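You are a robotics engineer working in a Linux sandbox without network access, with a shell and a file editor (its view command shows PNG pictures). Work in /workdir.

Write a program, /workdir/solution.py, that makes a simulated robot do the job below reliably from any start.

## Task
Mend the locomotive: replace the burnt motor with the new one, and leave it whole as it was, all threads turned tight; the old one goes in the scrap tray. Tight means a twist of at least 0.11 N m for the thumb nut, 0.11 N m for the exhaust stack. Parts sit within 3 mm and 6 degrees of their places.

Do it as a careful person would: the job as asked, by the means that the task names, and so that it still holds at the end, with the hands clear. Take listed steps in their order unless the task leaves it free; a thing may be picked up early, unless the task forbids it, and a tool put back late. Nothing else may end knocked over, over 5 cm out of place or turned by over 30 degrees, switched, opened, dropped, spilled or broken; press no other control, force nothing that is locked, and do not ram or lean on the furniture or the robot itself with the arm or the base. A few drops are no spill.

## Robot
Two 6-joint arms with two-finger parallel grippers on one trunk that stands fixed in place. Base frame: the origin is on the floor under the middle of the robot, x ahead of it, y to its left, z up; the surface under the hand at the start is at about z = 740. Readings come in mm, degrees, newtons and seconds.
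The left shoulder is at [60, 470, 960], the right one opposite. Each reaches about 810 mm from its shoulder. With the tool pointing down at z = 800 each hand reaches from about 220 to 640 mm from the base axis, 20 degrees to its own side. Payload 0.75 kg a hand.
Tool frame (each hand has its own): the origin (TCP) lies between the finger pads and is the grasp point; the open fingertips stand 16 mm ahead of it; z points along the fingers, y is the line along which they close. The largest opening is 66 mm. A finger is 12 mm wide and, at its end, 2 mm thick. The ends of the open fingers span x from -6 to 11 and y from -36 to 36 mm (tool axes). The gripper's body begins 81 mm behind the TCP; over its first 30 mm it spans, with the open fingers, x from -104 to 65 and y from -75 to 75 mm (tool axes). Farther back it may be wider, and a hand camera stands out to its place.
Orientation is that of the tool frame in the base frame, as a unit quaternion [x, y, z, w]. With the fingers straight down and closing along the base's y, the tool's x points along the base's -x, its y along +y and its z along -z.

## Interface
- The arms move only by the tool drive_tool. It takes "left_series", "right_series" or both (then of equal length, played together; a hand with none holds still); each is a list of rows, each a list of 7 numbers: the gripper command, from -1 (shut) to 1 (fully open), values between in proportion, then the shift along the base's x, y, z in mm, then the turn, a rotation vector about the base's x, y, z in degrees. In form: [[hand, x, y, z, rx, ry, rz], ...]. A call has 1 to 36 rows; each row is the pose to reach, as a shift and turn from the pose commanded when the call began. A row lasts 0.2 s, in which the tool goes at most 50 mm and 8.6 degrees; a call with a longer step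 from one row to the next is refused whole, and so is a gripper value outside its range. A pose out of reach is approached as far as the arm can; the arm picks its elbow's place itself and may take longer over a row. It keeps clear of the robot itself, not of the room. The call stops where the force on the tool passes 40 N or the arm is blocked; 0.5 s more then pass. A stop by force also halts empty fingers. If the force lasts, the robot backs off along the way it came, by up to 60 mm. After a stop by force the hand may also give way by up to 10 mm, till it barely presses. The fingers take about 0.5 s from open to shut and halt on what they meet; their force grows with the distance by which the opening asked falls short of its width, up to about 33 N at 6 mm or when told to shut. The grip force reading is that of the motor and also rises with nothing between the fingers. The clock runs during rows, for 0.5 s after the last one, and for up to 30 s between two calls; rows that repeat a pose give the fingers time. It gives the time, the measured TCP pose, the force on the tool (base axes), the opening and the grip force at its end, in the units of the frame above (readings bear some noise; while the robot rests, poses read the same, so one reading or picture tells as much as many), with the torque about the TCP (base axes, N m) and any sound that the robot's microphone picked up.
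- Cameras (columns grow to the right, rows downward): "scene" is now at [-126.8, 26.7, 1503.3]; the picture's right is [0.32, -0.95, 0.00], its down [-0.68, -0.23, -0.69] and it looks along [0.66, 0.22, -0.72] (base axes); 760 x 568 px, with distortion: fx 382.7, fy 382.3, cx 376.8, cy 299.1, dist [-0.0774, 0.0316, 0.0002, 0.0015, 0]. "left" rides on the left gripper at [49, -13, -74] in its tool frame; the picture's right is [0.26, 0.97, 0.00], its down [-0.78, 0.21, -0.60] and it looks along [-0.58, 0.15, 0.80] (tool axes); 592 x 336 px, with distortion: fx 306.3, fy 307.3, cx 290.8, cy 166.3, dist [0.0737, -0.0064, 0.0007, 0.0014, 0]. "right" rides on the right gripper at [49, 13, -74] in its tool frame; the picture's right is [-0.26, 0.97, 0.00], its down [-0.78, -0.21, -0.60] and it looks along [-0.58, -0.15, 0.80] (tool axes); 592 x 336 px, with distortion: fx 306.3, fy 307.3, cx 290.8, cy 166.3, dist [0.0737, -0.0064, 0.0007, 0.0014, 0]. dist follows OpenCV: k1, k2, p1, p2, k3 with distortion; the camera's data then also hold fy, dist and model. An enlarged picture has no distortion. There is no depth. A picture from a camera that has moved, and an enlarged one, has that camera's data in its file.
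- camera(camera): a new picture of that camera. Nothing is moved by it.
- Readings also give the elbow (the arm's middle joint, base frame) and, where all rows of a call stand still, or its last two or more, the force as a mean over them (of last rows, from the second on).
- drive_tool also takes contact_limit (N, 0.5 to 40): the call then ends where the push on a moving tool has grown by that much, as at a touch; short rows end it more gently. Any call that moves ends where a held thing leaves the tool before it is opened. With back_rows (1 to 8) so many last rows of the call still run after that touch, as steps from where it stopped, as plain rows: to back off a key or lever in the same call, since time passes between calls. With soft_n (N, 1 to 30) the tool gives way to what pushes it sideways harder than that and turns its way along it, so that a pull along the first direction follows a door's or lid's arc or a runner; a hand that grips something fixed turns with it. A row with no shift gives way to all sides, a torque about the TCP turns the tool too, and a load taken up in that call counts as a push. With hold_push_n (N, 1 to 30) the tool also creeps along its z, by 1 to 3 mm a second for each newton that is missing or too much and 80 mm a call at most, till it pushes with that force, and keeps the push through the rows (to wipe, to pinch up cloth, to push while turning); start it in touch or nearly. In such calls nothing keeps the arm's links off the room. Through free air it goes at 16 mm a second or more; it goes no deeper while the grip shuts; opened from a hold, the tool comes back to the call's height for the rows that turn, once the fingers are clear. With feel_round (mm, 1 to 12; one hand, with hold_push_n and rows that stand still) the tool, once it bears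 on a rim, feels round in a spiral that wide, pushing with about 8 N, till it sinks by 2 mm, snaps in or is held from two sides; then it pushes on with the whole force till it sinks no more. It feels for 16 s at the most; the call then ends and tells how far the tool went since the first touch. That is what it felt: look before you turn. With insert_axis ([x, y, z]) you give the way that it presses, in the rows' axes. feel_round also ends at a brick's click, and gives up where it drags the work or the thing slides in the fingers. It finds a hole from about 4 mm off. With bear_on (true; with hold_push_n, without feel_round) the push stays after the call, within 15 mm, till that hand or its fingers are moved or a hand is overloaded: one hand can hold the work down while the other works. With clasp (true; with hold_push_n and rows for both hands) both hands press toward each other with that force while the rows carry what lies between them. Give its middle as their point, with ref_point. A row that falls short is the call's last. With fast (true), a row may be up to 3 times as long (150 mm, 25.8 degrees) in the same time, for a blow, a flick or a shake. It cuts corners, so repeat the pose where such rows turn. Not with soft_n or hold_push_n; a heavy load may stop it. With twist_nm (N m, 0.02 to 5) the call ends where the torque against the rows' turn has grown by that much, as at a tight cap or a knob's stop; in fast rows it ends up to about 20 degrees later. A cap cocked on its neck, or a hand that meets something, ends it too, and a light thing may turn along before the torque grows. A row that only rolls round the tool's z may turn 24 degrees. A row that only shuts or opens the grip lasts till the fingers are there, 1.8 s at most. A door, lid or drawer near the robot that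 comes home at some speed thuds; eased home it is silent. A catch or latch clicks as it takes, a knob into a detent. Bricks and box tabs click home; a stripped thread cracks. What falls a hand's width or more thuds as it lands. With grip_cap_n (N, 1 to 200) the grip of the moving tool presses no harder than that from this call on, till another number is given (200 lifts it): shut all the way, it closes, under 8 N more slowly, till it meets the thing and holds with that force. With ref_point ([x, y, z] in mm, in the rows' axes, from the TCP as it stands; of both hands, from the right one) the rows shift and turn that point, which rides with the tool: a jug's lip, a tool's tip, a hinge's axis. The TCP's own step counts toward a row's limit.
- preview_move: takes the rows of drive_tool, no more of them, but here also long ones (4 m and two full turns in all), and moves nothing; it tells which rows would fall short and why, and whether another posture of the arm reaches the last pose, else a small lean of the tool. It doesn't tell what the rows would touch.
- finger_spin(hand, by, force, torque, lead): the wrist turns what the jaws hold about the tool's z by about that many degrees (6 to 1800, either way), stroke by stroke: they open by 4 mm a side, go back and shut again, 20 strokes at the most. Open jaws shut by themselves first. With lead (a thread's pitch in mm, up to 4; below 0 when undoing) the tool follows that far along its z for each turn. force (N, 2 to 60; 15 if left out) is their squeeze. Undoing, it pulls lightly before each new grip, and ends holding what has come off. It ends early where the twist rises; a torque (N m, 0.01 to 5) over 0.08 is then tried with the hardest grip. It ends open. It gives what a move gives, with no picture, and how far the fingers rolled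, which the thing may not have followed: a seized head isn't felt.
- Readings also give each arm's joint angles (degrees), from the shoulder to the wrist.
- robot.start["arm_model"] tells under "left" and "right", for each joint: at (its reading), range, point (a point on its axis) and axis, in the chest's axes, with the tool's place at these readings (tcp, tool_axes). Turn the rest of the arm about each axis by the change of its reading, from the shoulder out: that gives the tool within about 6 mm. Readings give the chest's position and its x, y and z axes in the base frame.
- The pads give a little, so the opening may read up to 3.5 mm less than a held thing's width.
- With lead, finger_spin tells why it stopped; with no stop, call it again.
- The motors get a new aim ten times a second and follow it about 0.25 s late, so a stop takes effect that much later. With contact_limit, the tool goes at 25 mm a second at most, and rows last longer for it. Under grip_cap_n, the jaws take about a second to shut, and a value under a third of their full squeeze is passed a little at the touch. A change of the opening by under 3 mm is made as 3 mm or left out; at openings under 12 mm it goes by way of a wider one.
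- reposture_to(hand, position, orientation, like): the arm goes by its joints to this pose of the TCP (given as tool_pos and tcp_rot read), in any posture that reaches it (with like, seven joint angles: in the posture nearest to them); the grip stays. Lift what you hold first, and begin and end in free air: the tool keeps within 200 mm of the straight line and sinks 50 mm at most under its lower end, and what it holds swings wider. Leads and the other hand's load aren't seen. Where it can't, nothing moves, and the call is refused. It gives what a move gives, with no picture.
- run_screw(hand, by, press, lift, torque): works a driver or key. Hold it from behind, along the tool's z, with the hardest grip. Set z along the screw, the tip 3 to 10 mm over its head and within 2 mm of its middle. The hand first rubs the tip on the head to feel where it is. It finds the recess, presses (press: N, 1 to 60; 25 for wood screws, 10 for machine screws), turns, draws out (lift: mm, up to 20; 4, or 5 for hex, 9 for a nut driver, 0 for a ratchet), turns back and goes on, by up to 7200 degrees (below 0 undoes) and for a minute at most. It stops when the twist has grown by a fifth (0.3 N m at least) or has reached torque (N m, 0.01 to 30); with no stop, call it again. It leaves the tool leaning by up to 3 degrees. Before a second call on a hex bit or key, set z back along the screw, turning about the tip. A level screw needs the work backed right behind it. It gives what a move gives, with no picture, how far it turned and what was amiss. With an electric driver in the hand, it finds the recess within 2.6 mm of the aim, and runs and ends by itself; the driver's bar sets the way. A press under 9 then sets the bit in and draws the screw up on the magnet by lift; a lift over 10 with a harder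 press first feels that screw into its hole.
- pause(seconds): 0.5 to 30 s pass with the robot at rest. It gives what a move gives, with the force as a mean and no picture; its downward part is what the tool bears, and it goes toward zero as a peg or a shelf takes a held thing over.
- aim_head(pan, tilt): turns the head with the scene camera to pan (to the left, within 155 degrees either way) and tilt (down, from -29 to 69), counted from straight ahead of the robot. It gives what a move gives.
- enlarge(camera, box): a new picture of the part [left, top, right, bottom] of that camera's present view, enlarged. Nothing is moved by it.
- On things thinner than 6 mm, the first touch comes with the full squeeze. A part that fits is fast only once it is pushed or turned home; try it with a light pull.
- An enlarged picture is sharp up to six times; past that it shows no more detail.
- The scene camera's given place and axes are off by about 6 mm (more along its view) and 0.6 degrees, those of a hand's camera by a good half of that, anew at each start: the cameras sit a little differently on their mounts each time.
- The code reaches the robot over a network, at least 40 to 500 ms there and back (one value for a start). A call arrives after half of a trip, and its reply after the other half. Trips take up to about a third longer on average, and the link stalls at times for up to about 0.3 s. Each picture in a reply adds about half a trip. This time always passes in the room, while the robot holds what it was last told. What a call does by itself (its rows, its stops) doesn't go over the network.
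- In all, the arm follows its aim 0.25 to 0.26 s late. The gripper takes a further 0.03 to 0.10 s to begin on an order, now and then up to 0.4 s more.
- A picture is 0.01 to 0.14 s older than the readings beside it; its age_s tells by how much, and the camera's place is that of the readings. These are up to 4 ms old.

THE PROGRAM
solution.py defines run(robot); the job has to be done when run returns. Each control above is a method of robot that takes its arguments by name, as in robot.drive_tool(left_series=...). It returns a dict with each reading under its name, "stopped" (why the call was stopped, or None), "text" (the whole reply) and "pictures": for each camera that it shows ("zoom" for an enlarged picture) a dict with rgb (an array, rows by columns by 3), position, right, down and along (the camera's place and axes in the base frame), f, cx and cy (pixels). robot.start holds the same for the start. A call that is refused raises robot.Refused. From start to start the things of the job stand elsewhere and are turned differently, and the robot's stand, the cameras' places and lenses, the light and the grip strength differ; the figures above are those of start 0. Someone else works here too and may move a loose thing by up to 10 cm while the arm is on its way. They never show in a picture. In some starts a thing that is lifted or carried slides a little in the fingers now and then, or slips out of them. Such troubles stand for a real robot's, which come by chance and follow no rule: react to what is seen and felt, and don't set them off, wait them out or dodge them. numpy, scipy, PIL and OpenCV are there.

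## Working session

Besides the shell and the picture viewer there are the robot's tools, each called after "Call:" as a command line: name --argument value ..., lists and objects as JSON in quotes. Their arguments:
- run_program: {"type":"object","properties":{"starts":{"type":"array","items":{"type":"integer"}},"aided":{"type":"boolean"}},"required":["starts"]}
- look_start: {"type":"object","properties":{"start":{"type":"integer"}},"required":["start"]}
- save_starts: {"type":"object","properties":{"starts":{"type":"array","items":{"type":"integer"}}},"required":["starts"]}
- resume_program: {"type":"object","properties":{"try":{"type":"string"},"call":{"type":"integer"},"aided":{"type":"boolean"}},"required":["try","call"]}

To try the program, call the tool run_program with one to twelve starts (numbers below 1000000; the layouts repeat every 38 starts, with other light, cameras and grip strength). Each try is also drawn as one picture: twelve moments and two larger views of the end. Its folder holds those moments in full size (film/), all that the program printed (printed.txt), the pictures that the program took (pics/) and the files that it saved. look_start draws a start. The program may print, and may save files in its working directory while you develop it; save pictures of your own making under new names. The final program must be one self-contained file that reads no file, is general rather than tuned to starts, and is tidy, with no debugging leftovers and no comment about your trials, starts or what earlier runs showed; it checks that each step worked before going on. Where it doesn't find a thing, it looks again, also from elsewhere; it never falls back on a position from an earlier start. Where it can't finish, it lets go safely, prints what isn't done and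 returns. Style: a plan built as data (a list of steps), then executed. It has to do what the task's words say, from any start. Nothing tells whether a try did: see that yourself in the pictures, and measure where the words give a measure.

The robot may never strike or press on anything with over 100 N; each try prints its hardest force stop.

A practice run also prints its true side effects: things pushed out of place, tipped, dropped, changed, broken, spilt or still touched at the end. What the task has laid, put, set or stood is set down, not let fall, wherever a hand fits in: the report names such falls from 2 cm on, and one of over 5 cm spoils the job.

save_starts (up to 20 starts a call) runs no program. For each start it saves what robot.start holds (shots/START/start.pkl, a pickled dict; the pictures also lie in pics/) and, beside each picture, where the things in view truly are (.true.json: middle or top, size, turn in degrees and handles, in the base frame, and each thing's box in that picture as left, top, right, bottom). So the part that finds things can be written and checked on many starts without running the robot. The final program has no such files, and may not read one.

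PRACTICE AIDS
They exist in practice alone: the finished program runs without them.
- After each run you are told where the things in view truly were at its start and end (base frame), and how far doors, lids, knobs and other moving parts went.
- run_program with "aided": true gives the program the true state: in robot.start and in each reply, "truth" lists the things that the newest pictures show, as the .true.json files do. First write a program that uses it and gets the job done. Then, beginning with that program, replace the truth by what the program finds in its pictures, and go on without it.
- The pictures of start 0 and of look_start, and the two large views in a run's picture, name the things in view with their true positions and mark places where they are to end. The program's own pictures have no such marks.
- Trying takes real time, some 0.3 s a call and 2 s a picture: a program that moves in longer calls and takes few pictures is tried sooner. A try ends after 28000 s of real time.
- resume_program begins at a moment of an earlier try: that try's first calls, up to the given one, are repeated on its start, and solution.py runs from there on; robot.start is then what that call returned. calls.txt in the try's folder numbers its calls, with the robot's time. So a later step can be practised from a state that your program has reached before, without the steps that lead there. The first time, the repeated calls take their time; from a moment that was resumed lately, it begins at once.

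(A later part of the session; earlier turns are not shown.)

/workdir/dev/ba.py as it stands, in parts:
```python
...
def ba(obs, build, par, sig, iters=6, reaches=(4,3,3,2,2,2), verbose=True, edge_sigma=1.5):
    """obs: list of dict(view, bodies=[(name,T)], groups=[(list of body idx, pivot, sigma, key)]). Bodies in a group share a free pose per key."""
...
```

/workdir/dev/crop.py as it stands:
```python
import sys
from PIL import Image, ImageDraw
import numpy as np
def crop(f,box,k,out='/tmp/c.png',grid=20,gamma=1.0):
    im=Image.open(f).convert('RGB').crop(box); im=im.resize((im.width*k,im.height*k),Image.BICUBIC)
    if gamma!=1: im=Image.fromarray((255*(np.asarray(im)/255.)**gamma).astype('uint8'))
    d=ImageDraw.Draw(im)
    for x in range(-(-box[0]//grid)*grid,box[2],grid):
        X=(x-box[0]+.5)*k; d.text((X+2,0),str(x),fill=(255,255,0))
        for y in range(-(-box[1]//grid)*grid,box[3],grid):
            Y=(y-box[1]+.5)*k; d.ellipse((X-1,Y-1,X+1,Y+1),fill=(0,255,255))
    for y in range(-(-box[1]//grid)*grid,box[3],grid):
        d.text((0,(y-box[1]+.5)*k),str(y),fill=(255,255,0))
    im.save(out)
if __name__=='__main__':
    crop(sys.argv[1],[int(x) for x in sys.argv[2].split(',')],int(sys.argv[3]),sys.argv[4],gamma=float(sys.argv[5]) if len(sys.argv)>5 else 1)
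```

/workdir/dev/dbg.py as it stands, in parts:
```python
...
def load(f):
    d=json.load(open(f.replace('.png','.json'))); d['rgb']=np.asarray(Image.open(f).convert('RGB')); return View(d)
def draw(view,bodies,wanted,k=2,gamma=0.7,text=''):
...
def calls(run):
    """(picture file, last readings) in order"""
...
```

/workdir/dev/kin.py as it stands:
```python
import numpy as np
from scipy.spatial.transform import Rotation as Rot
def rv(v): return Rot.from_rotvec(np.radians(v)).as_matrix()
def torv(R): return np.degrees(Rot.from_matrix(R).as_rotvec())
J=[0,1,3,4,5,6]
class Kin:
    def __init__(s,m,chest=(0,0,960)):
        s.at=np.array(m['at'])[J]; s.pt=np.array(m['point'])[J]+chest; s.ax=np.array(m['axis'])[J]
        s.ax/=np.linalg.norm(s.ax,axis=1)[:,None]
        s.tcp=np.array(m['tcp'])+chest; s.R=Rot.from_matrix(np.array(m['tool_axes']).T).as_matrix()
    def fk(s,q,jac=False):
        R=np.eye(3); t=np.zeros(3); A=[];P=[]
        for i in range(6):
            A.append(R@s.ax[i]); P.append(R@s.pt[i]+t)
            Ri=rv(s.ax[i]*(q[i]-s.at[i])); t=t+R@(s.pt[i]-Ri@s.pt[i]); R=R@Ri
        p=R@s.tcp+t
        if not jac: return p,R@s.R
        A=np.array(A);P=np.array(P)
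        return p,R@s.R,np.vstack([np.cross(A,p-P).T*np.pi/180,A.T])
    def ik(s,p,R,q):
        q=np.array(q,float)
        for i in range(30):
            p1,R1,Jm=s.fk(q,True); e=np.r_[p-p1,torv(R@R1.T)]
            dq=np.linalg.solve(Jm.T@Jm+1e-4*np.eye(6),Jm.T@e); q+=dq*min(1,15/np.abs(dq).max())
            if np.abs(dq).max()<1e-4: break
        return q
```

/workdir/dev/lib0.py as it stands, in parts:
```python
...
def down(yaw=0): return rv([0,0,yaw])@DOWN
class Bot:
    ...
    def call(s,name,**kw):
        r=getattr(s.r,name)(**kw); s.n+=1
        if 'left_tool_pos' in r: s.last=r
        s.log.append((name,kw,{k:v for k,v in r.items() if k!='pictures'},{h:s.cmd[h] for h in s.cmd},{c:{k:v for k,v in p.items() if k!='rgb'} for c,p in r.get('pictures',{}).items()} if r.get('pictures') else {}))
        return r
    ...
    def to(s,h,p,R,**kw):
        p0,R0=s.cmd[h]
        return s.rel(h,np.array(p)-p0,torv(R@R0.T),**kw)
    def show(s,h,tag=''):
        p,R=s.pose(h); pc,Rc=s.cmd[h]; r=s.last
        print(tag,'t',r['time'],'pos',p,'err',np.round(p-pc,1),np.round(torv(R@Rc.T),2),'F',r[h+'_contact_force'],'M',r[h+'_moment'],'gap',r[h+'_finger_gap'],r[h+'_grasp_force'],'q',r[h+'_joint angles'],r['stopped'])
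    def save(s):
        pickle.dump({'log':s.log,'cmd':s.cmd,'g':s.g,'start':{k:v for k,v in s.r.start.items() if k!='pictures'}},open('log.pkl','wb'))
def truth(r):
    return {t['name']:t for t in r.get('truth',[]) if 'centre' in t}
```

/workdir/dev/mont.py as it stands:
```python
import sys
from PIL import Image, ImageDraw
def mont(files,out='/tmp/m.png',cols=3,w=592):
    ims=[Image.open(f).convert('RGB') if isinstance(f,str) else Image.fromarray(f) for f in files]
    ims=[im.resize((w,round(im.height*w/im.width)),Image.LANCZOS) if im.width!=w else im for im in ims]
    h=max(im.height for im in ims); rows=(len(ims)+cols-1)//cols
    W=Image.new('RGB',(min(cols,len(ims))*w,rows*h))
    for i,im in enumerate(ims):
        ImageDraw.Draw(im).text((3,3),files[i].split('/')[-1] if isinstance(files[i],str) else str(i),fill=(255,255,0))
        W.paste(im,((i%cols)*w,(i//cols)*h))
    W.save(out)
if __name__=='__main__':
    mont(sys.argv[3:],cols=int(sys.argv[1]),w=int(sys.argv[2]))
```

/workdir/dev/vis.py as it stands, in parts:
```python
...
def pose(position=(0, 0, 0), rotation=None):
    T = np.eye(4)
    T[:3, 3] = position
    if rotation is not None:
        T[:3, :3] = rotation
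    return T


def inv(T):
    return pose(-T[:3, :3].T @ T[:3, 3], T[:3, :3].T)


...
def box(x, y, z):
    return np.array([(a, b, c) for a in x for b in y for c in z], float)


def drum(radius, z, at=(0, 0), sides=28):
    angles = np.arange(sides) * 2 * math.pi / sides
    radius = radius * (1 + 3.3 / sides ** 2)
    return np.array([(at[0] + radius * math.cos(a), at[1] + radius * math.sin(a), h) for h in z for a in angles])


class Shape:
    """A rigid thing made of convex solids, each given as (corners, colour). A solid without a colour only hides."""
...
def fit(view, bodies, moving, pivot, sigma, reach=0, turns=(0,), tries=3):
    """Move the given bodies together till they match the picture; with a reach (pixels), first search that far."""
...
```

View /tmp/m.png

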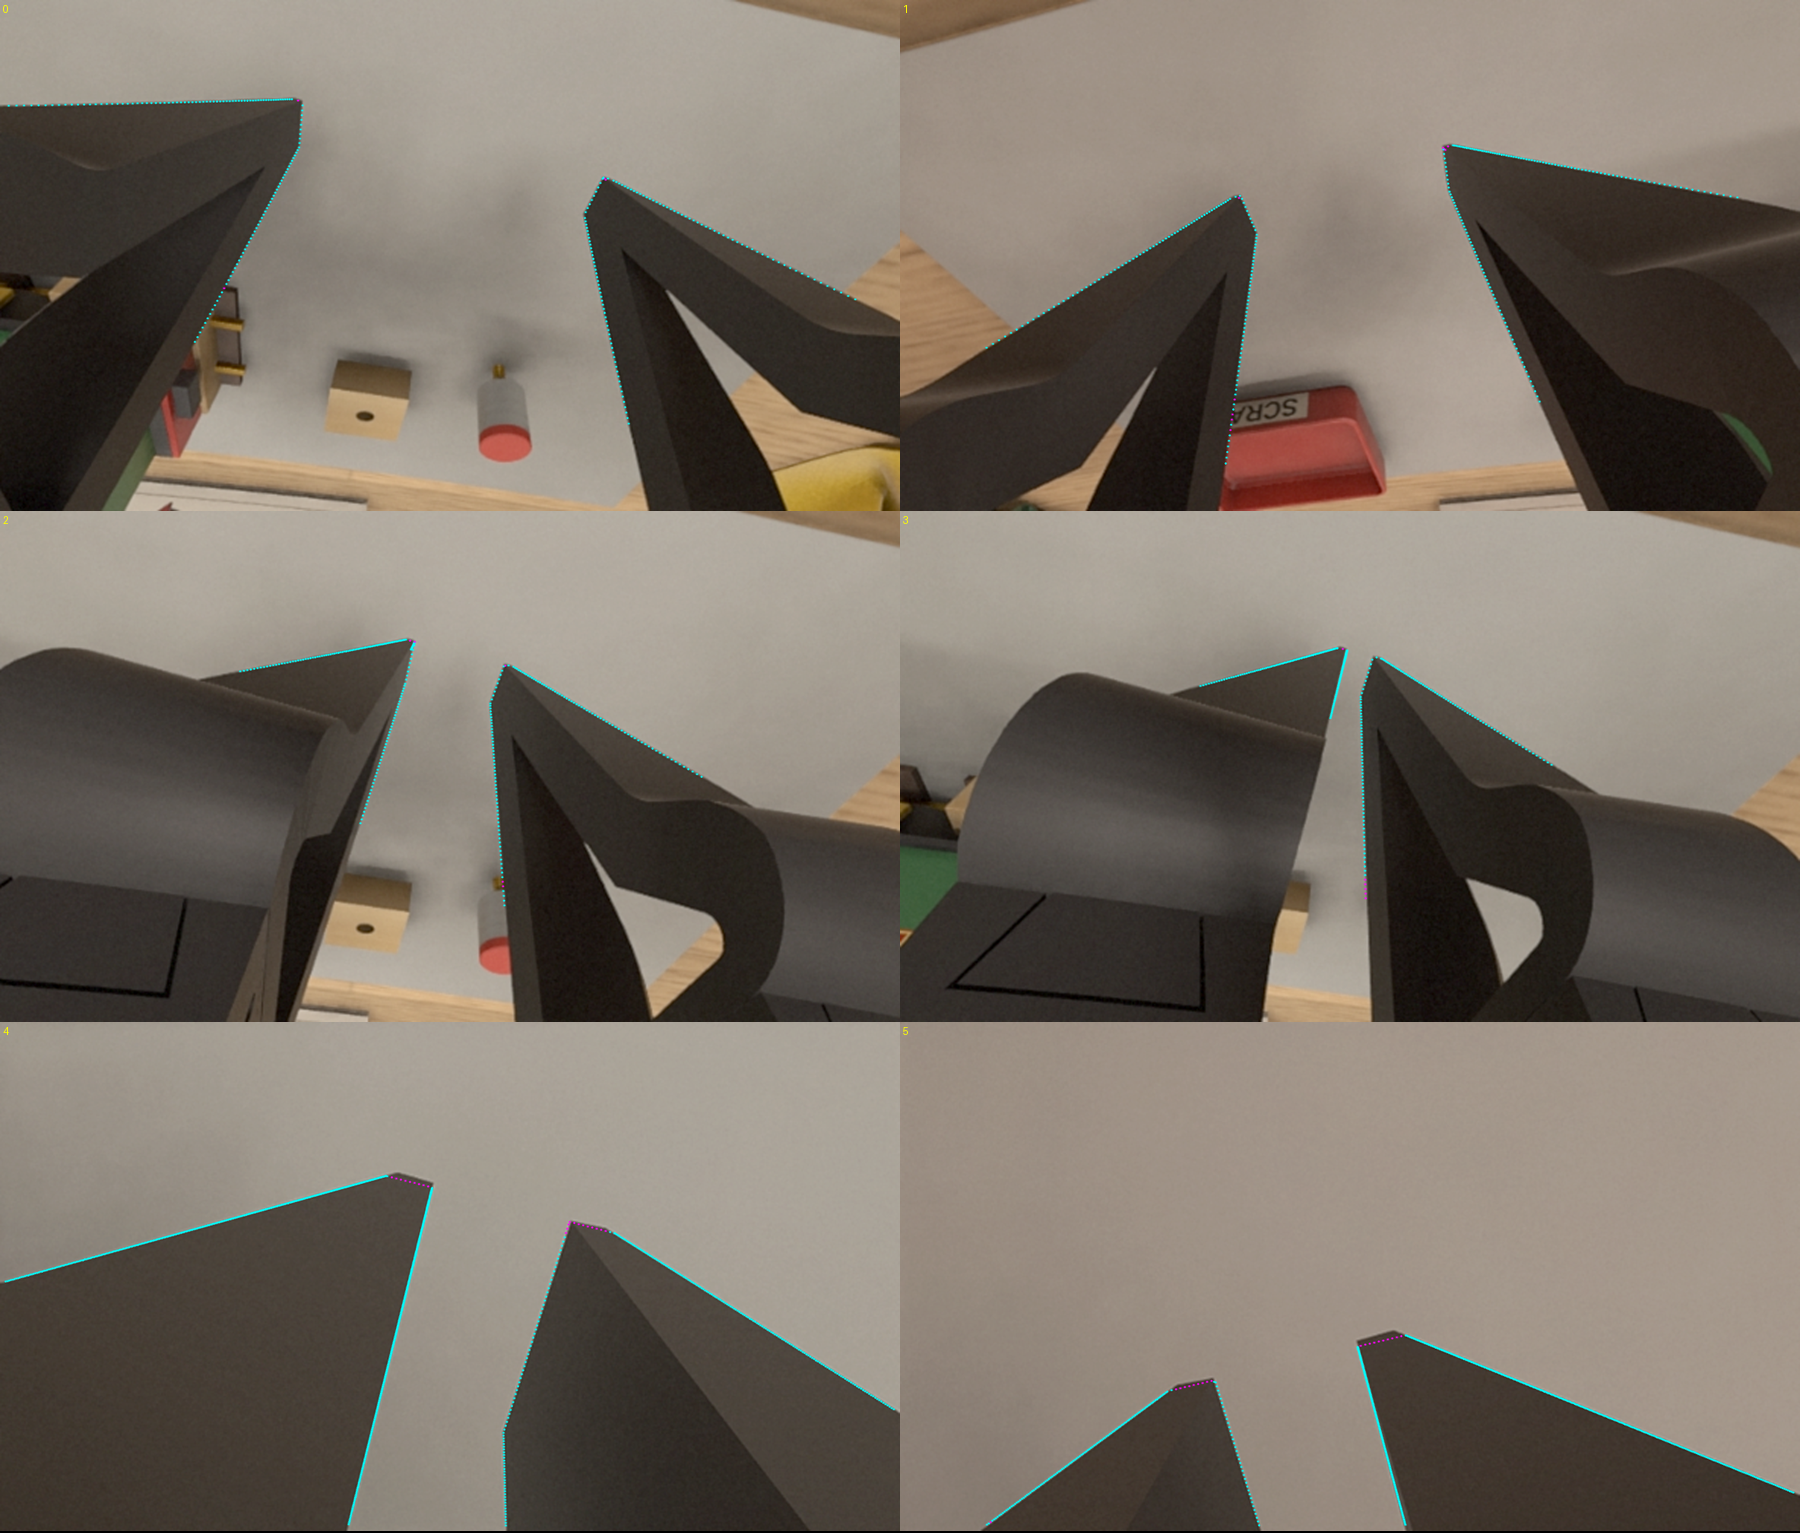

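```bash
cd /workdir; cat > dev/model.py <<'EOF'
from vis import *
GREY,WOOD,BEECH,SLEEPER,BRASS,BLACK,RED,GREEN,WHITE,GLASS=(135,132,130),(170,130,90),(175,135,85),(70,52,45),(215,170,60),(45,43,45),(160,50,45),(55,105,60),(200,192,188),(45,45,50)
def mount(h):
    s=1 if h=='left' else -1
    return pose([49,-13*s,-74.2],Rotation.from_matrix(np.array([[.2555*s,.9668,.0005],[-.7757,.205*s,-.5968],[-.577,.1524*s,.8024]]).T).as_matrix())
def finger(s):
    w=np.array([(9.4,-.1,16.2),(9.4,1.6,16.2),(-.5,-.1,15.7),(-.5,1.6,15.7),(15.2,4.55,-30),(18.6,21.9,-30),(-16.8,4.4,-30),(-16.8,21.9,-30)])
    w2=np.array([(15.2,4,-30.1),(19,23,-30.1),(-17,4,-30.1),(-17,23,-30.1),(-32,7.5,-70),(-32,45,-70),(26,5,-70),(26,45,-70)])
    kn=drum(12,(4,46),(15,-46),12)[:,[0,2,1]]
    return [(w*[1,s,1],(35,32,30)),(w2*[1,s,1],None),(kn*[1,s,1],None)]
def pm(a): return (-a,a)
def span(c,h): return (c-h,c+h)
PAR=dict(slx=35,slw=4.75,slp=29,slz=755,rx=17.5,rw=1.6,ry=125,rz=760,chy=72,chw=9,chx=44.5,chi=29,chz=780,sty0=108.5,sty1=111,stx=39,stz=771,
  dx=41,dy=105,dz=791,vx=39,vz=782,bx=41,by=108,bz=766,bufx=11,bufy=114,bufz0=781,bufz1=791,axy=35.5,axw=6,axx=40,axz0=780,axz1=788,
  bw=25,bf=-99,br=44,bz1=856,lv0=1.5,lv1=27.5,lvp=44,lvz=840.3,lvd=3.4,hy=0.7,hz0=813,hz1=820,gx=19,gz0=801,gz1=848,
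  cx=38,c0=47,c1=98,cz=889,rfx=41,rf0=45,rf1=99.5,rfz=890.5,rft=898,rfh=1.5,lip=37,lipx=25,lipz=858,wy=18,wz0=852,wz1=881,wb=1.8,py=10,pz0=823.5,pz1=836.5,
  fw0=5,fw1=31,fz0=862,fz1=882,sr=8,sR=9.5,sz=886,sy=-86,bky=185,bkx=5,bkw=18,bkz=770)
def build(p):
    g=type('P',(),p); o={}
    B=[(box((-1000,1000),(-1000,1000),(700,740)),WOOD),(box((-190,120),pm(380),(740,752)),GREY)]
    B+=[(box(pm(g.slx),span(i*g.slp,g.slw),(752,g.slz)),SLEEPER) for i in range(-4,5)]
    for s in (-1,1):
        B+=[(box(span(s*g.rx,g.rw),pm(g.ry),(g.slz,g.rz)),BRASS),(box(pm(g.stx),(s*g.sty0,s*g.sty1),(752,g.stz)),BEECH)]
        B+=[(box((t*g.chi,t*g.chx),span(s*g.chy,g.chw),(752,g.chz)),BEECH) for t in (-1,1)]
    B+=[(box(span(g.bkx,g.bkw),span(g.bky,g.bkw),(752,g.bkz)),BEECH)]
    o['board']=B
    C=[(box(pm(g.dx),pm(g.dy),(g.dz,794)),BLACK),(box(pm(g.vx),pm(g.dy),(g.vz,g.dz)),BLACK),(box(pm(27),pm(g.dy),(766,g.vz)),BLACK)]
    for s in (-1,1):
        C+=[(box(pm(g.bx),(s*g.dy,s*g.by),(g.bz,794)),RED),(box(pm(g.bufx),(s*g.by,s*g.bufy),(g.bufz0,g.bufz1)),BLACK)]
        C+=[(box(pm(g.axx),span(s*g.axy,g.axw),(g.axz0,g.axz1)),BRASS)]
    o['chassis']=C
    N=[(box(pm(g.bw),(g.bf,g.br),(794,g.bz1)),GREEN),(box(pm(g.gx),(g.bf-.8,g.bf),(g.gz0,g.gz1)),(110,80,35))]
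    for i in range(3):
        N+=[(box(pm(g.bw+1),span(g.hy-i*g.lvp,1.25),(g.hz0,g.hz1)),BRASS)]
    o['bonnet']=N
    cy=(g.c0+g.c1)/2
    t=np.linspace(-1,1,11); arc=g.rft-(g.rft-g.rfz)*t**2
    roof=np.array([(g.rfx*a,y,z) for y in (g.rf0,g.rf1) for a,z in list(zip(t,arc))+[(-1,g.rfz-g.rfh),(1,g.rfz-g.rfh)]])
    K=[(box(pm(g.cx),(g.c0,g.c1),(794,g.cz)),GREEN),(roof,WHITE),(box(pm(g.lipx),(g.lip,g.c0),(856.2,g.lipz)),GREEN),
       (box(pm(g.cx+.3),span(cy,g.wy),(g.wz0,g.wz1)),BRASS),(box(pm(g.cx+.5),span(cy,g.wy-g.wb),(g.wz0+g.wb,g.wz1-g.wb)),GLASS),(box(pm(g.cx+.4),span(cy,g.py),(g.pz0,g.pz1)),(200,110,70))]
    for s in (-1,1):
        K+=[(box((s*g.fw0,s*g.fw1),(g.c0-.3,g.c1+.3),(g.fz0,g.fz1)),BRASS),(box((s*(g.fw0+g.wb),s*(g.fw1-g.wb)),(g.c0-.5,g.c1+.5),(g.fz0+g.wb,g.fz1-g.wb)),GLASS)]
    o['cab']=K
    o['stack']=[(drum(g.sr,(856,g.sz),(0,g.sy)),(30,30,30)),(drum(g.sR,(g.sz,889),(0,g.sy)),BRASS),(drum(g.si if 'si' in p else 7,(888,889.1),(0,g.sy)),BLACK)]
    o['fp']=finger(1); o['fm']=finger(-1)
    o['bg']=[(box((-900,900),(-900,900),(200,210)),(400,400,400))]
    return o
PAR['si']=7
EOF
cat > dev/loco_ba.py <<'EOF'
import sys; sys.path.insert(0,'/workdir/dev')
from ba import *; from model import *
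import time
par=dict(PAR); sig={k:1.5 for k in par}; sig.update(bz1=.2,rft=.3,rfx=.3,bufy=.3,sy=.3,bky=5,bkx=5,bkz=4,bkw=3,chi=4,stz=3)
shapes={k:Shape(v) for k,v in build(par).items()}
obs=[]; mounts={}
def add(f,cam,last,C,run):
    v=load(f); W=pose([C[0],C[1],0]); B=[(n,W) for n in ('board','chassis','bonnet','cab','stack')]
    if cam!='scene':
        if (run,cam) not in mounts:
            v0=load(f); v0.pose=mount(cam); gap=last[cam+'_finger_gap']
            F=fit(v0,[(shapes['fp'],pose([0,gap/2,0])),(shapes['fm'],pose([0,-gap/2,0])),(shapes['bg'],pose())],[0,1],(0,0,0),[3,3,3,.3,.3,.3],reach=30)
            mounts[run,cam]=inv(F.motion)@mount(cam); print('mount',F.x,F.score)
        Tt=v.pose@inv(mount(cam)); v.pose=Tt@mounts[run,cam]; gap=last[cam+'_finger_gap']
        B+=[('fp',Tt@pose([0,gap/2,0])),('fm',Tt@pose([0,-gap/2,0]))]; piv=Tt[:3,3]; sg=[6,6,6,3,3,3]
        t=time.time(); F=fit(v,[(shapes[n],T) for n,T in B],list(range(5)),piv,sg,reach=45,turns=(-4,-2,0,2,4),tries=5)
        print(f[-14:],'tcp',piv,'true-read',-F.x,round(F.score,2),F.count,round(time.time()-t,1))
    else:
        piv=v.pose[:3,3]; sg=[6,6,6,.6,.6,.6]
        F=fit(v,[(shapes[n],T) for n,T in B],list(range(5)),piv,sg,reach=70,turns=(-1,0,1),tries=5); print(f[-14:],-F.x,round(F.score,2),F.count)
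    B=[(n,F.motion@T if i<5 else T) for i,(n,T) in enumerate(B)]
    obs.append(dict(view=v,bodies=B,groups=[(list(range(5)),piv,sg,f)],x0=F.x))
add('runs/002_start0/pics/008_zoom.png','scene',None,(435,105),0)
for f,cam,last,r in calls('runs/004_start11'): add(f,cam,last,(385,55),'a')
par,keys=ba(obs,build,par,sig,iters=8,reaches=(4,4,3,3,3,2))
pickle.dump(par,open('dev/par.pkl','wb'))
print(np.array([o['score'] for o in obs]))
for o,K in zip(obs,keys.values()): print(-o['x0']-K['x'])
mont([draw(o['view'],o['fitted'],list(range(5))) for o in [obs[i] for i in (0,4,6,8,14,16)]],cols=2,w=950)
EOF
time python3 dev/loco_ba.py
```

```text
s/008_zoom.png [-5.14 -0.18  1.17  0.27  0.08 -0.08] 0.34 2805
s/002_zoom.png [-4.87  1.41  6.33 -0.29  0.03 -0.17] 0.38 2473
mount [ 1.56  0.27  1.49 -0.12  0.16  0.33] 0.791050884868252
s/005_left.png tcp [323.64  59.07 996.1 ] true-read [ 3.35 -2.66 -1.56  1.28 -2.82 -0.96] 0.45 895 0.6
s/007_left.png tcp [332.94 115.75 941.91] true-read [ 3.35 -2.2  -0.58  1.36 -2.52 -1.76] 0.48 921 0.7
s/009_left.png tcp [333.57  10.56 924.88] true-read [ 3.19 -3.95 -2.79  1.53 -2.83 -1.06] 0.39 1085 1.0
s/012_left.png tcp [295.08  59.3  889.26] true-read [ 4.21 -0.49 -1.98  0.24 -2.29 -2.56] 0.4 831 1.1
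s/014_left.png tcp [284.57  59.3  871.23] true-read [ 2.95 -3.67  1.65  0.11 -2.03 -3.14] 0.33 1194 1.5
s/017_left.png tcp [332.2  118.29 972.68] true-read [ 3.02 -1.59 -1.96  1.06 -2.73 -1.69] 0.5 823 0.9
s/019_left.png tcp [383.13 165.61 961.51] true-read [ 1.41 -1.43 -0.39  1.58 -2.3  -1.59] 0.48 1052 1.2
s/021_left.png tcp [383.14  89.31 956.56] true-read [ 1.8  -2.79 -2.75  1.12 -2.65 -1.4 ] 0.56 538 0.8
s/024_left.png tcp [420.24 116.32 957.15] true-read [ 1.05 -2.08 -0.29  1.84 -1.82 -1.11] 0.49 840 1.0
s/027_left.png tcp [326.96 156.79 995.12] true-read [ 3.75 -1.57 -1.85  1.65 -2.64 -1.36] 0.52 626 0.7
s/029_zoom.png [-4.87  1.37  6.32 -0.29  0.03 -0.17] 0.38 2472
mount [ 2.89 -0.65 -0.01 -0.17  0.06 -0.01] 0.778862987658144
/032_right.png tcp [ 327.68    3.08 1000.56] true-read [ 0.96  0.87 -1.16 -0.07  0.87 -1.58] 0.46 602 0.6
/034_right.png tcp [333.87 -24.95 921.57] true-read [ 0.85 -0.07 -1.68  0.33  0.75 -2.01] 0.45 677 0.7
/036_right.png tcp [333.63 -43.14 942.1 ] true-read [ 0.38  0.53 -0.61  0.21  0.76 -1.95] 0.42 1158 0.7
/039_right.png tcp [381.78 -75.19 941.61] true-read [-0.72  0.8  -1.62  0.67  0.39 -1.83] 0.43 1198 1.0
/041_right.png tcp [386.51  -7.63 938.76] true-read [-0.72  0.   -0.44  0.5   0.51 -1.55] 0.44 840 0.8
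/044_right.png tcp [412.97 -62.87 928.88] true-read [-1.31  0.7  -1.83  0.55  0.85 -1.57] 0.4 1276 1.0
0 score 0.433
1 score 0.599
2 score 0.621
3 score 0.624
4 score 0.624
5 score 0.624
6 score 0.624
7 score 0.624
slx=35.92(±0.06), slw=5.14(±0.03), slp=29.09(±0.02), slz=755.23(±0.12), rx=17.54(±0.06), rw=2.07(±0.06), ry=125.28(±0.11), rz=760.01(±0.12), chy=72.78(±0.06), chw=8.96(±0.05), chx=45.90(±0.08), chi=29.80(±0.70), chz=779.08(±0.22), sty0=108.09(±0.11), sty1=110.90(±0.08), stx=39.59(±0.14), stz=770.93(±0.36), dx=42.27(±0.05), dy=104.32(±0.05), dz=792.04(±0.30), vx=38.89(±0.64), vz=782.33(±0.98), bx=41.63(±0.10), by=107.55(±0.06), bz=766.83(±0.36), bufx=11.80(±0.10), bufy=114.22(±0.08), bufz0=781.45(±0.33), bufz1=790.68(±0.16), axy=35.50(±0.23), axw=6.34(±0.23), axx=38.76(±0.58), axz0=778.91(±0.91), axz1=788.00(±1.50), bw=26.13(±0.03), bf=-100.27(±0.06), br=43.92(±0.11), bz1=855.94(±0.05), lv0=1.50(±1.50), lv1=27.50(±1.50), lvp=44.18(±0.08), lvz=840.30(±1.50), lvd=3.40(±1.50), hy=0.10(±0.10), hz0=813.57(±0.24), hz1=820.62(±0.42), gx=20.13(±0.12), gz0=801.78(±0.66), gz1=848.44(±0.35), cx=39.16(±0.05), c0=47.28(±0.06), c1=97.40(±0.07), cz=889.00(±1.50), rfx=41.30(±0.04), rf0=45.15(±0.06), rf1=99.48(±0.07), rfz=890.09(±0.07), rft=898.20(±0.10), rfh=1.99(±0.08), lip=36.41(±0.09), lipx=27.95(±0.12), lipz=859.10(±0.10), wy=18.28(±0.04), wz0=851.62(±0.11), wz1=881.30(±0.11), wb=1.85(±0.05), py=10.12(±0.07), pz0=823.47(±0.16), pz1=836.73(±0.16), fw0=5.79(±0.09), fw1=30.40(±0.09), fz0=863.51(±0.14), fz1=883.35(±0.11), sr=7.90(±0.04), sR=9.59(±0.04), sz=886.10(±0.13), sy=-86.30(±0.06), bky=184.25(±0.67), bkx=3.98(±0.65), bkw=17.02(±0.42), bkz=772.12(±0.92), si=6.78(±0.05)
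[0.55 0.6  0.54 0.56 0.57 0.54 0.47 0.65 0.7  0.76 0.67 0.58 0.6  0.62 0.66 0.61 0.72 0.79 0.65]
[-10.    -0.65   0.74   0.28  -0.13  -0.09]
[-10.62  -1.67   8.83  -0.15  -0.13  -0.09]
[ 1.56 -2.69 -0.1   1.16 -2.96 -1.15]
[ 1.92 -2.13 -0.72  1.34 -2.75 -1.82]
[ 1.31 -3.47 -0.81  1.11 -2.99 -1.32]
[ 1.65 -2.7  -1.22  0.98 -2.78 -2.09]
[ 0.45 -5.59  1.6   0.63 -2.59 -2.69]
[ 1.58 -2.12 -0.57  1.3  -2.79 -1.52]
[ 1.29 -1.41 -0.28  1.55 -2.3  -1.58]
[ 1.27 -2.24 -0.15  1.4  -2.51 -1.29]
[ 1.15 -1.92 -0.18  1.61 -2.22 -1.24]
[ 2.19 -1.33 -0.53  1.5  -2.75 -1.52]
[-10.63  -1.67   8.82  -0.15  -0.14  -0.1 ]
[-0.94 -0.4  -0.17  0.14  0.69 -1.47]
[-0.44 -0.36 -0.61  0.21  0.72 -1.92]
[-1.13 -0.3  -0.36  0.34  0.57 -1.89]
[-1.08 -0.31  0.04  0.56  0.55 -1.9 ]
[-0.71 -0.4   0.19  0.44  0.59 -1.56]
[-0.69 -0.98  0.11  0.78  0.64 -1.75]
real	0m36.412s
user	0m48.628s
sys	0m0.496s
```

View /tmp/m.png

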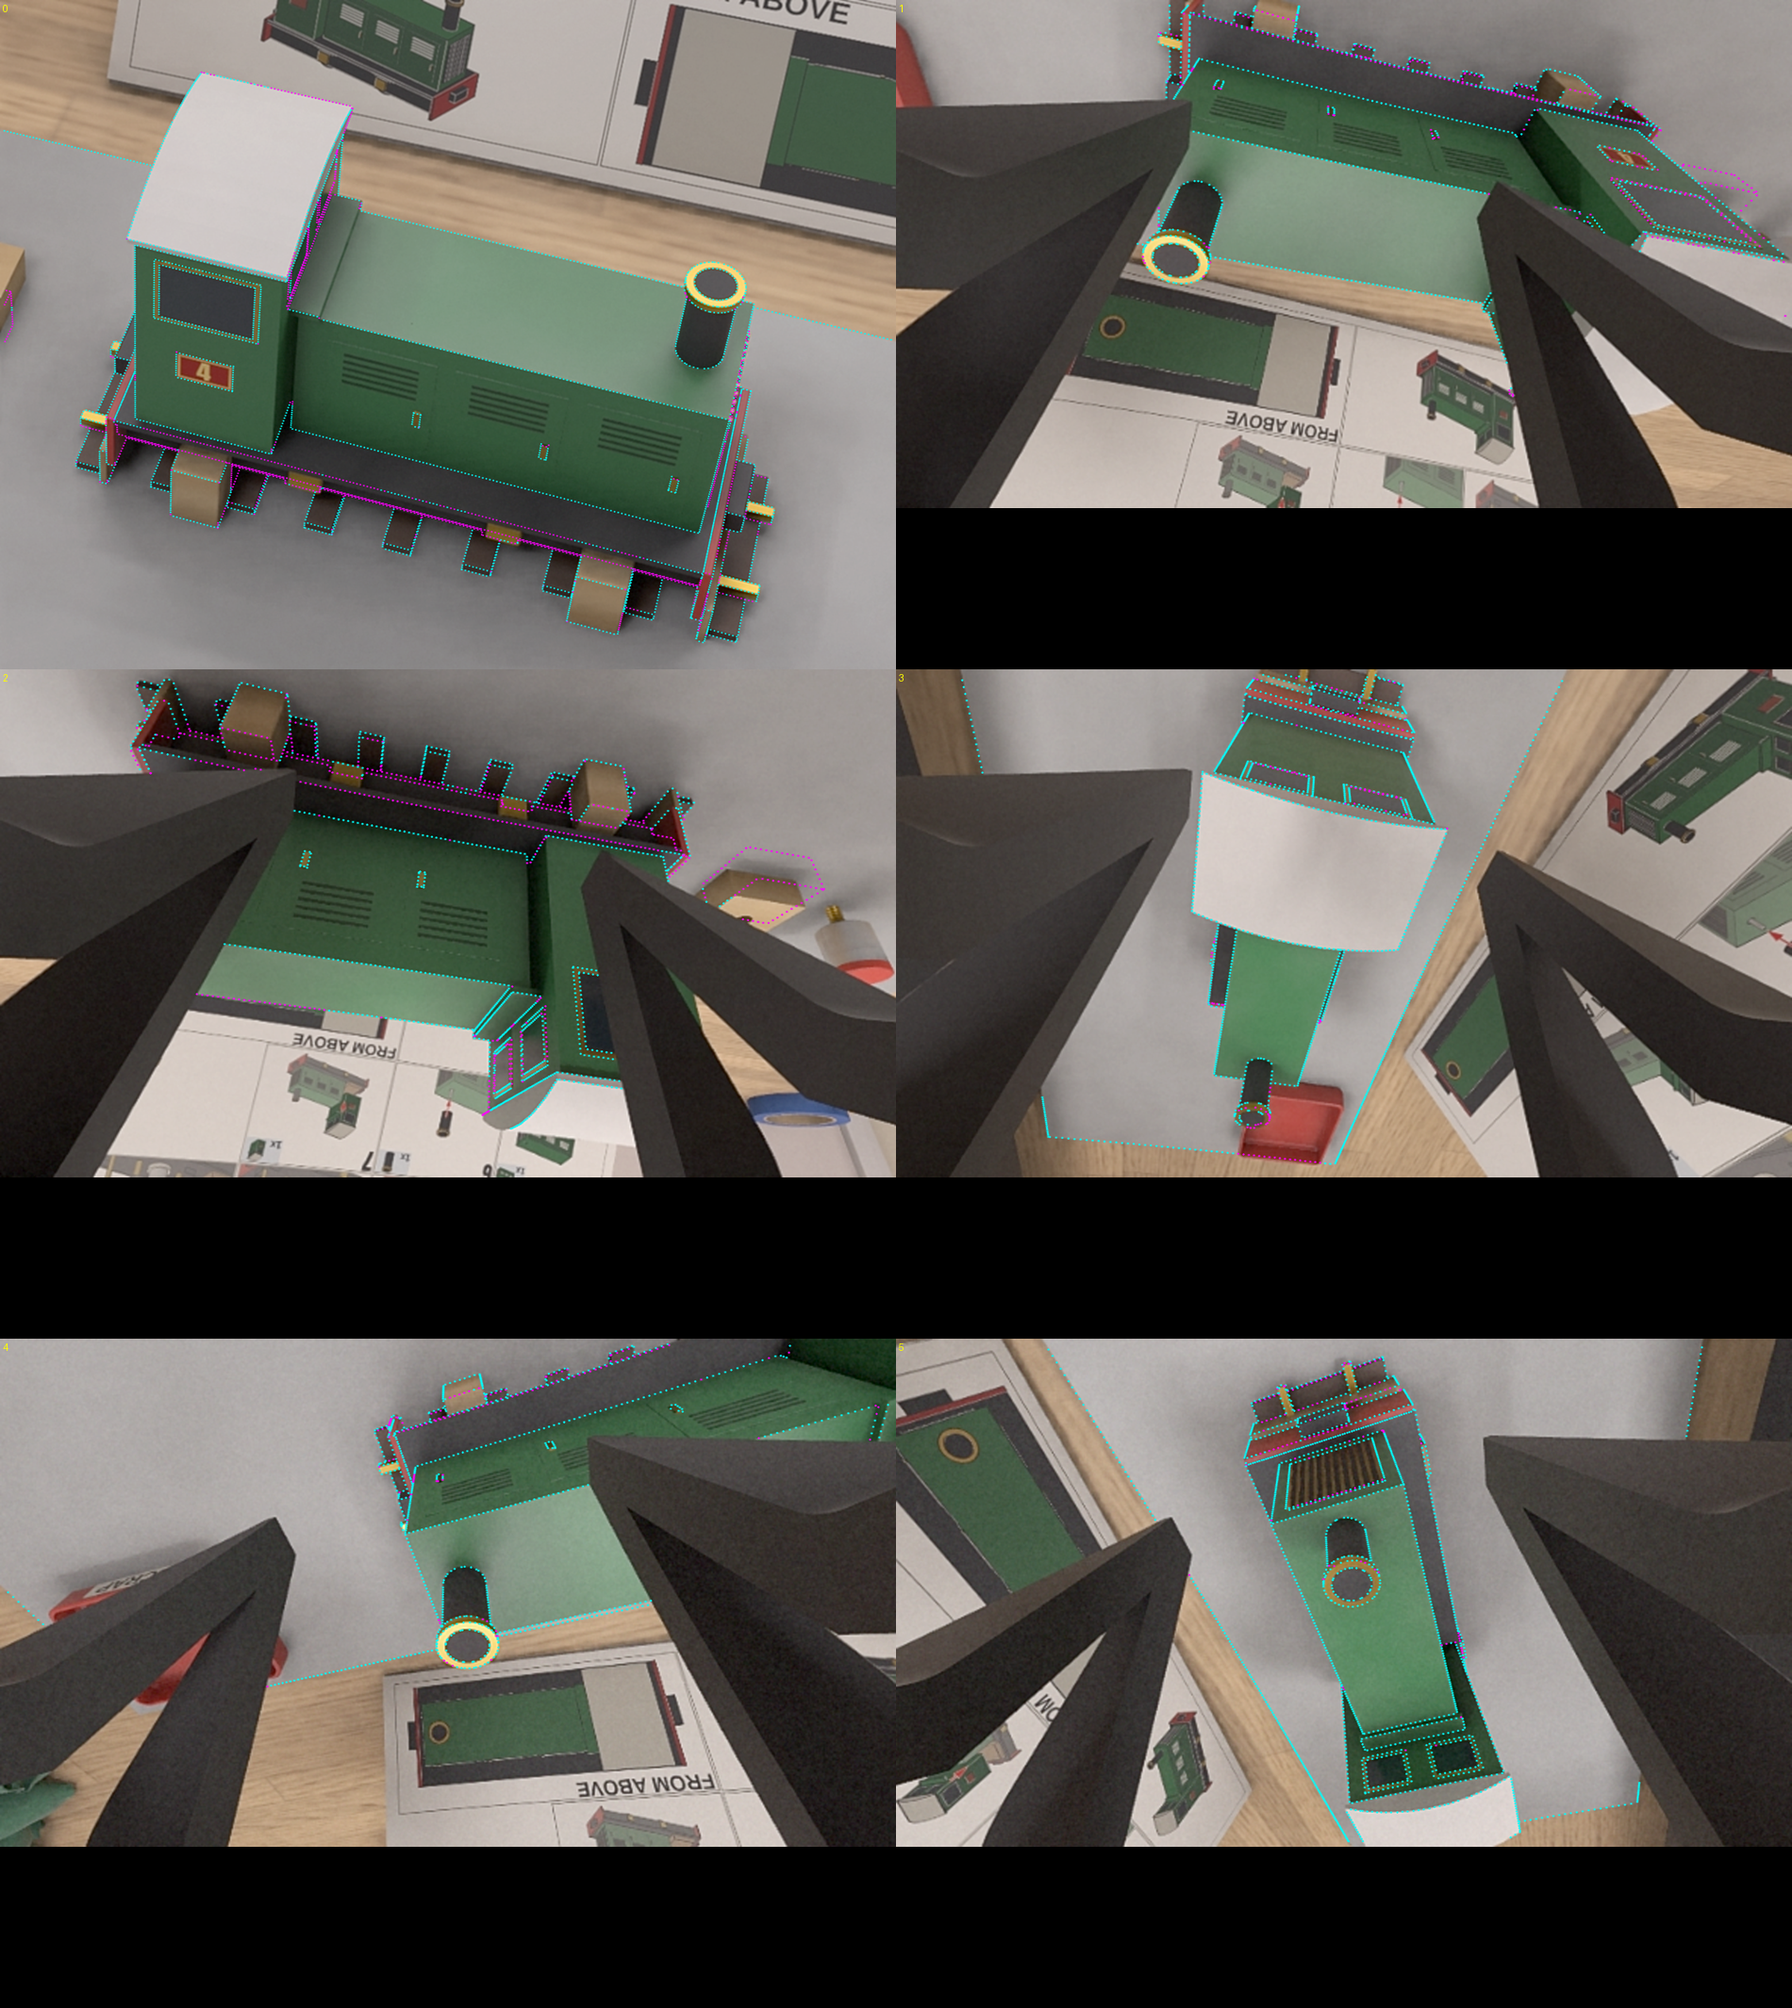

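```bash
cd /workdir
cat > /tmp/a.py <<'EOF'
import sys; sys.path.insert(0,'/workdir/dev')
from kin import *; import pickle,glob
np.set_printoptions(precision=2,suppress=True,linewidth=200)
for run,h in [('003_start11','left'),('004_start11','left'),('004_start11','right'),('005_start6','left'),('005_start18','right')]:
    d=pickle.load(open(f'runs/{run}/log.pkl','rb'))
    k=Kin(d['start']['arm_model'][h],np.array(d['start']['chest position']))
    L=[];Tq=[];Q=[]
    for name,kw,r,cmd,_ in d['log']:
        if name!='drive_tool' or h+'_series' not in kw: continue
        q=np.array(r[h+'_joint angles'])[J]; p=np.array(r[h+'_tool_pos']); R=Rot.from_quat(r[h+'_tcp_rot']).as_matrix()
        qm=k.ik(p,R,q); qc=k.ik(*cmd[h],q); Jm=k.fk(qm,True)[2]
        tau=Jm[:3].T@np.array(r[h+'_contact_force'])*180/np.pi/1000+Jm[3:].T@np.array(r[h+'_moment'])
        L.append(qc-qm);Tq.append(tau);Q.append(qm)
    L=np.array(L);Tq=np.array(Tq)
    print(run,h)
    if len(L)>30:
        for j in range(6):
            a=np.polyfit(Tq[1:,j],L[1:,j],1); print(j,a,np.std(L[1:,j]-np.polyval(a,Tq[1:,j])),Tq[:,j].min(),Tq[:,j].max())
    else:
        for l,t,q in zip(L,Tq,Q): print(q.round(0),l,t)
EOF
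python3 /tmp/a.py
```

```text
003_start11 left
0 [-0.55  0.  ] 0.19410169952480605 -0.6378599999999928 0.586069999998415
1 [ 0.21 -0.27] 0.5136289884296521 -1.2667678869017944 2.0755277904047045
2 [-0.19 -0.99] 0.1965977322122036 -3.393390873228707 3.4399993268822846
3 [-0.01 -0.05] 0.056870847258618504 -0.3663982288404646 0.2200179234364329
4 [0.03 0.45] 0.1291969234197097 -2.3985685958161014 2.2244177166487638
5 [-3.02 -0.24] 0.10793343254412839 -0.13046170621428274 0.14114614132533984
004_start11 left
[57. 27. 64. -0. 90. 57.] [-0.03  0.78 -1.83  0.15  0.6  -0.03] [ 0.23  1.13  3.22  0.09  2.28 -0.14]
[53. 21. 85. -0. 76. 53.] [-0.32 -0.66 -0.52  0.15  0.42 -0.59] [-0.   -0.19 -3.02  0.02 -2.14  0.09]
[59. 40. 56. -0. 85. 59.] [ 0.02  1.12 -2.98  0.14  1.4   0.24] [ 0.03  1.4   3.46 -0.03  2.56 -0.07]
[60. 29. 82. -0. 71. 60.] [ 0.11 -0.81 -0.52  0.16  0.37  0.06] [-0.5   0.34 -2.45 -0.23 -1.99 -0.09]
[ 69.  25.  94. -22.  57.  80.] [ 0.06 -0.65 -0.66 -0.16  0.33  0.34] [ 0.6  -0.09 -3.05 -0.28 -2.01 -0.04]
[52. 19. 82.  1. 81.  7.] [ 0.24 -0.02 -1.54 -0.78  0.68 -0.07] [0.33 0.88 1.92 0.15 0.96 0.07]
[ 43.  19.  83.   1.  79. -47.] [ 0.37 -0.33  0.86 -1.25 -1.61  0.3 ] [-0.14 -0.56  0.21  0.03  0.39  0.11]
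[ 49.  31.  65.   1.  86. -41.] [ 0.64  0.03 -0.73 -1.25 -0.71  0.92] [-0.28  1.03  3.29 -0.14  2.3  -0.08]
[ 44.  33.  61.   1.  88. -91.] [ 0.05 -0.88  0.97 -0.8  -2.31 -0.08] [0.28 1.06 3.53 0.18 2.57 0.04]
[50. 11. 88.  0. 81. 49.] [ 0.4  -0.45 -0.23 -0.2   0.2   0.43] [-0.15 -0.46 -3.06 -0.06 -1.93 -0.1 ]
[ 32. -26. 116.   0.  89.  32.] [ 0.01  0.06  0.58 -0.4   0.02 -0.09] [ 0.14 -0.24 -2.02  0.17 -1.13  0.12]
004_start11 right
[ 35. -12. 104.   0.  88.  35.] [-0.03 -0.6   1.49 -0.35 -0.78 -0.13] [ 0.05 -0.31 -2.12  0.14 -1.27  0.05]
[ 61.  44.  34.   0. 102.  61.] [ 0.23  0.32 -0.58  0.01  0.    0.24] [-0.05  1.9   3.23  0.01  2.79 -0.15]
[59. 37. 61. -0. 83. 59.] [-0.23 -0.99  0.05  0.13  0.08 -0.36] [ 0.21 -0.4  -3.23  0.13 -2.71  0.08]
[57. 33. 65.  1. 84. 12.] [ 0.02 -1.14  0.41 -0.91 -0.18 -0.1 ] [-0.32 -0.1  -2.6  -0.06 -2.3   0.08]
[ 50.  34.  63.   1.  85. -40.] [ 0.26 -0.65  1.4  -1.42 -2.35  0.24] [0.54 0.98 2.86 0.18 1.98 0.08]
[ 54.  52.  30.   1.  99. -35.] [ 0.76 -1.68  2.91 -1.45 -2.85  0.38] [ 0.03  1.63  2.98 -0.07  2.88 -0.08]
[ 49.  44.  48.   1.  92. -86.] [-0.03 -3.77  4.69 -0.64 -4.4  -0.2 ] [ 0.25 -0.77 -3.58  0.24 -3.32  0.1 ]
005_start6 left
[ 50.  -1. 102.  -0.  79.  50.] [-0.22 -0.45  0.75  0.06 -0.55 -0.35] [ 0.15  0.05 -1.93  0.09 -1.32  0.05]
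[ 50.  13. 120.   0.  46.  49.] [-0.08  1.23 -0.44 -0.23  0.12  0.08] [ 0.25 -0.81 -0.94  0.19 -0.22  0.06]
[ 50.  13. 120.   0.  46.  50.] [-0.2   1.25 -0.72 -0.01  0.37 -0.19] [-0.21 -0.94 -1.08  0.02 -0.27  0.07]
[ 50.  13. 120.   0.  46.  50.] [-0.17  1.21 -0.8  -0.01  0.48 -0.04] [ 0.59 -0.82 -0.76  0.31 -0.09  0.05]
[ 50.  13. 120.   0.  46.  49.] [-0.02  1.13 -0.8  -0.14  0.49  0.3 ] [ 0.25 -0.87 -1.09  0.1  -0.31  0.02]
[ 50.  13. 120.   0.  46.  49.] [ 0.04  1.12 -0.9  -0.26  0.52  0.45] [ 0.18 -0.43 -0.28  0.14 -0.08  0.07]
005_start18 right
[ 45.  -7. 109.  -0.  78.  45.] [-0.45  0.1   0.34  0.08 -0.68 -0.35] [-0.12  0.13 -1.9   0.04 -1.33  0.08]
[ 45.   8. 126.  -0.  44.  45.] [-0.08  1.55 -0.3   0.23 -0.44 -0.13] [ 0.04 -0.73 -0.67  0.25 -0.08  0.14]
[ 45.   8. 127.  -0.  44.  45.] [ 0.03  1.4  -0.43  0.11 -0.25  0.06] [ 0.34 -0.77 -0.71  0.31 -0.09  0.13]
[ 45.   8. 127.  -0.  44.  45.] [ 0.04  1.38 -0.53  0.23 -0.04 -0.13] [ 0.3  -1.   -0.72  0.21  0.02  0.08]
[ 45.   8. 127.   0.  44.  45.] [ 0.05  1.36 -0.64 -0.12 -0.16  0.25] [ 0.34 -0.07  0.42  0.21  0.23  0.08]
[ 45.   9. 127.   0.  44.  45.] [ 0.19  1.31 -0.64 -0.23 -0.19  0.36] [ 0.19 -0.52 -0.02  0.22  0.25  0.1 ]
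```

```bash
cd /workdir; cat > solution.py <<'EOF'
import sys,os; sys.path.insert(0,'/workdir/dev')
from lib0 import *
from kin import Kin,J
np.set_printoptions(precision=2,suppress=True,linewidth=200)
def run(robot):
    b=Bot(robot)
    T=truth(robot.start); C=np.array(T['locomotive chassis']['centre'])*[1,1,0]
    for h,s in (('right',-1),('left',1)):
        p=[300.,300.*s,1020.]
        r=b.call('reposture_to',hand=h,position=p,orientation=[0,1,0,0]); b.cmd[h]=(np.array(p),down()); b.show(h); print(r['text'][:300])
    for h,s in (('left',1),('right',-1)):
        k=Kin(robot.start['arm_model'][h],np.array(robot.start['chest position']))
        for n,p in enumerate([[C[0]-40,C[1]+s*50,950],[C[0]-130,s*120,840],[420,s*30,940]]):
            b.to(h,[*b.cmd[h][0][:2],980],down()); b.to(h,[*p[:2],980],down()); b.to(h,p,down())
            q0=k.ik(*b.cmd[h],np.array(b.last[h+'_joint angles'])[J])
            for pat in ([1,1,-1,1,-1,1],[1,-1,1,1,1,-1]):
                for sg in (1,-1):
                    dq=sg*np.array(pat)*np.array([1.2,2,2,1.2,1.2,1.5])
                    b.to(h,*k.fk(q0-dq)); b.to(h,*k.fk(q0),step=6)
                    qm=k.ik(*b.pose(h),q0); print(h,n,sg*np.array(pat),q0.round(0),'lag',q0-qm,b.last[h+'_contact_force'],b.last[h+'_moment'])
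                    if n==0: b.call('camera',camera=h)
            b.call('pause',seconds=3); qm=k.ik(*b.pose(h),q0); print('   after pause',q0-qm)
        b.to(h,[300,300*s,1020],down())
    b.save()
EOF
```

```text
(no output)
```

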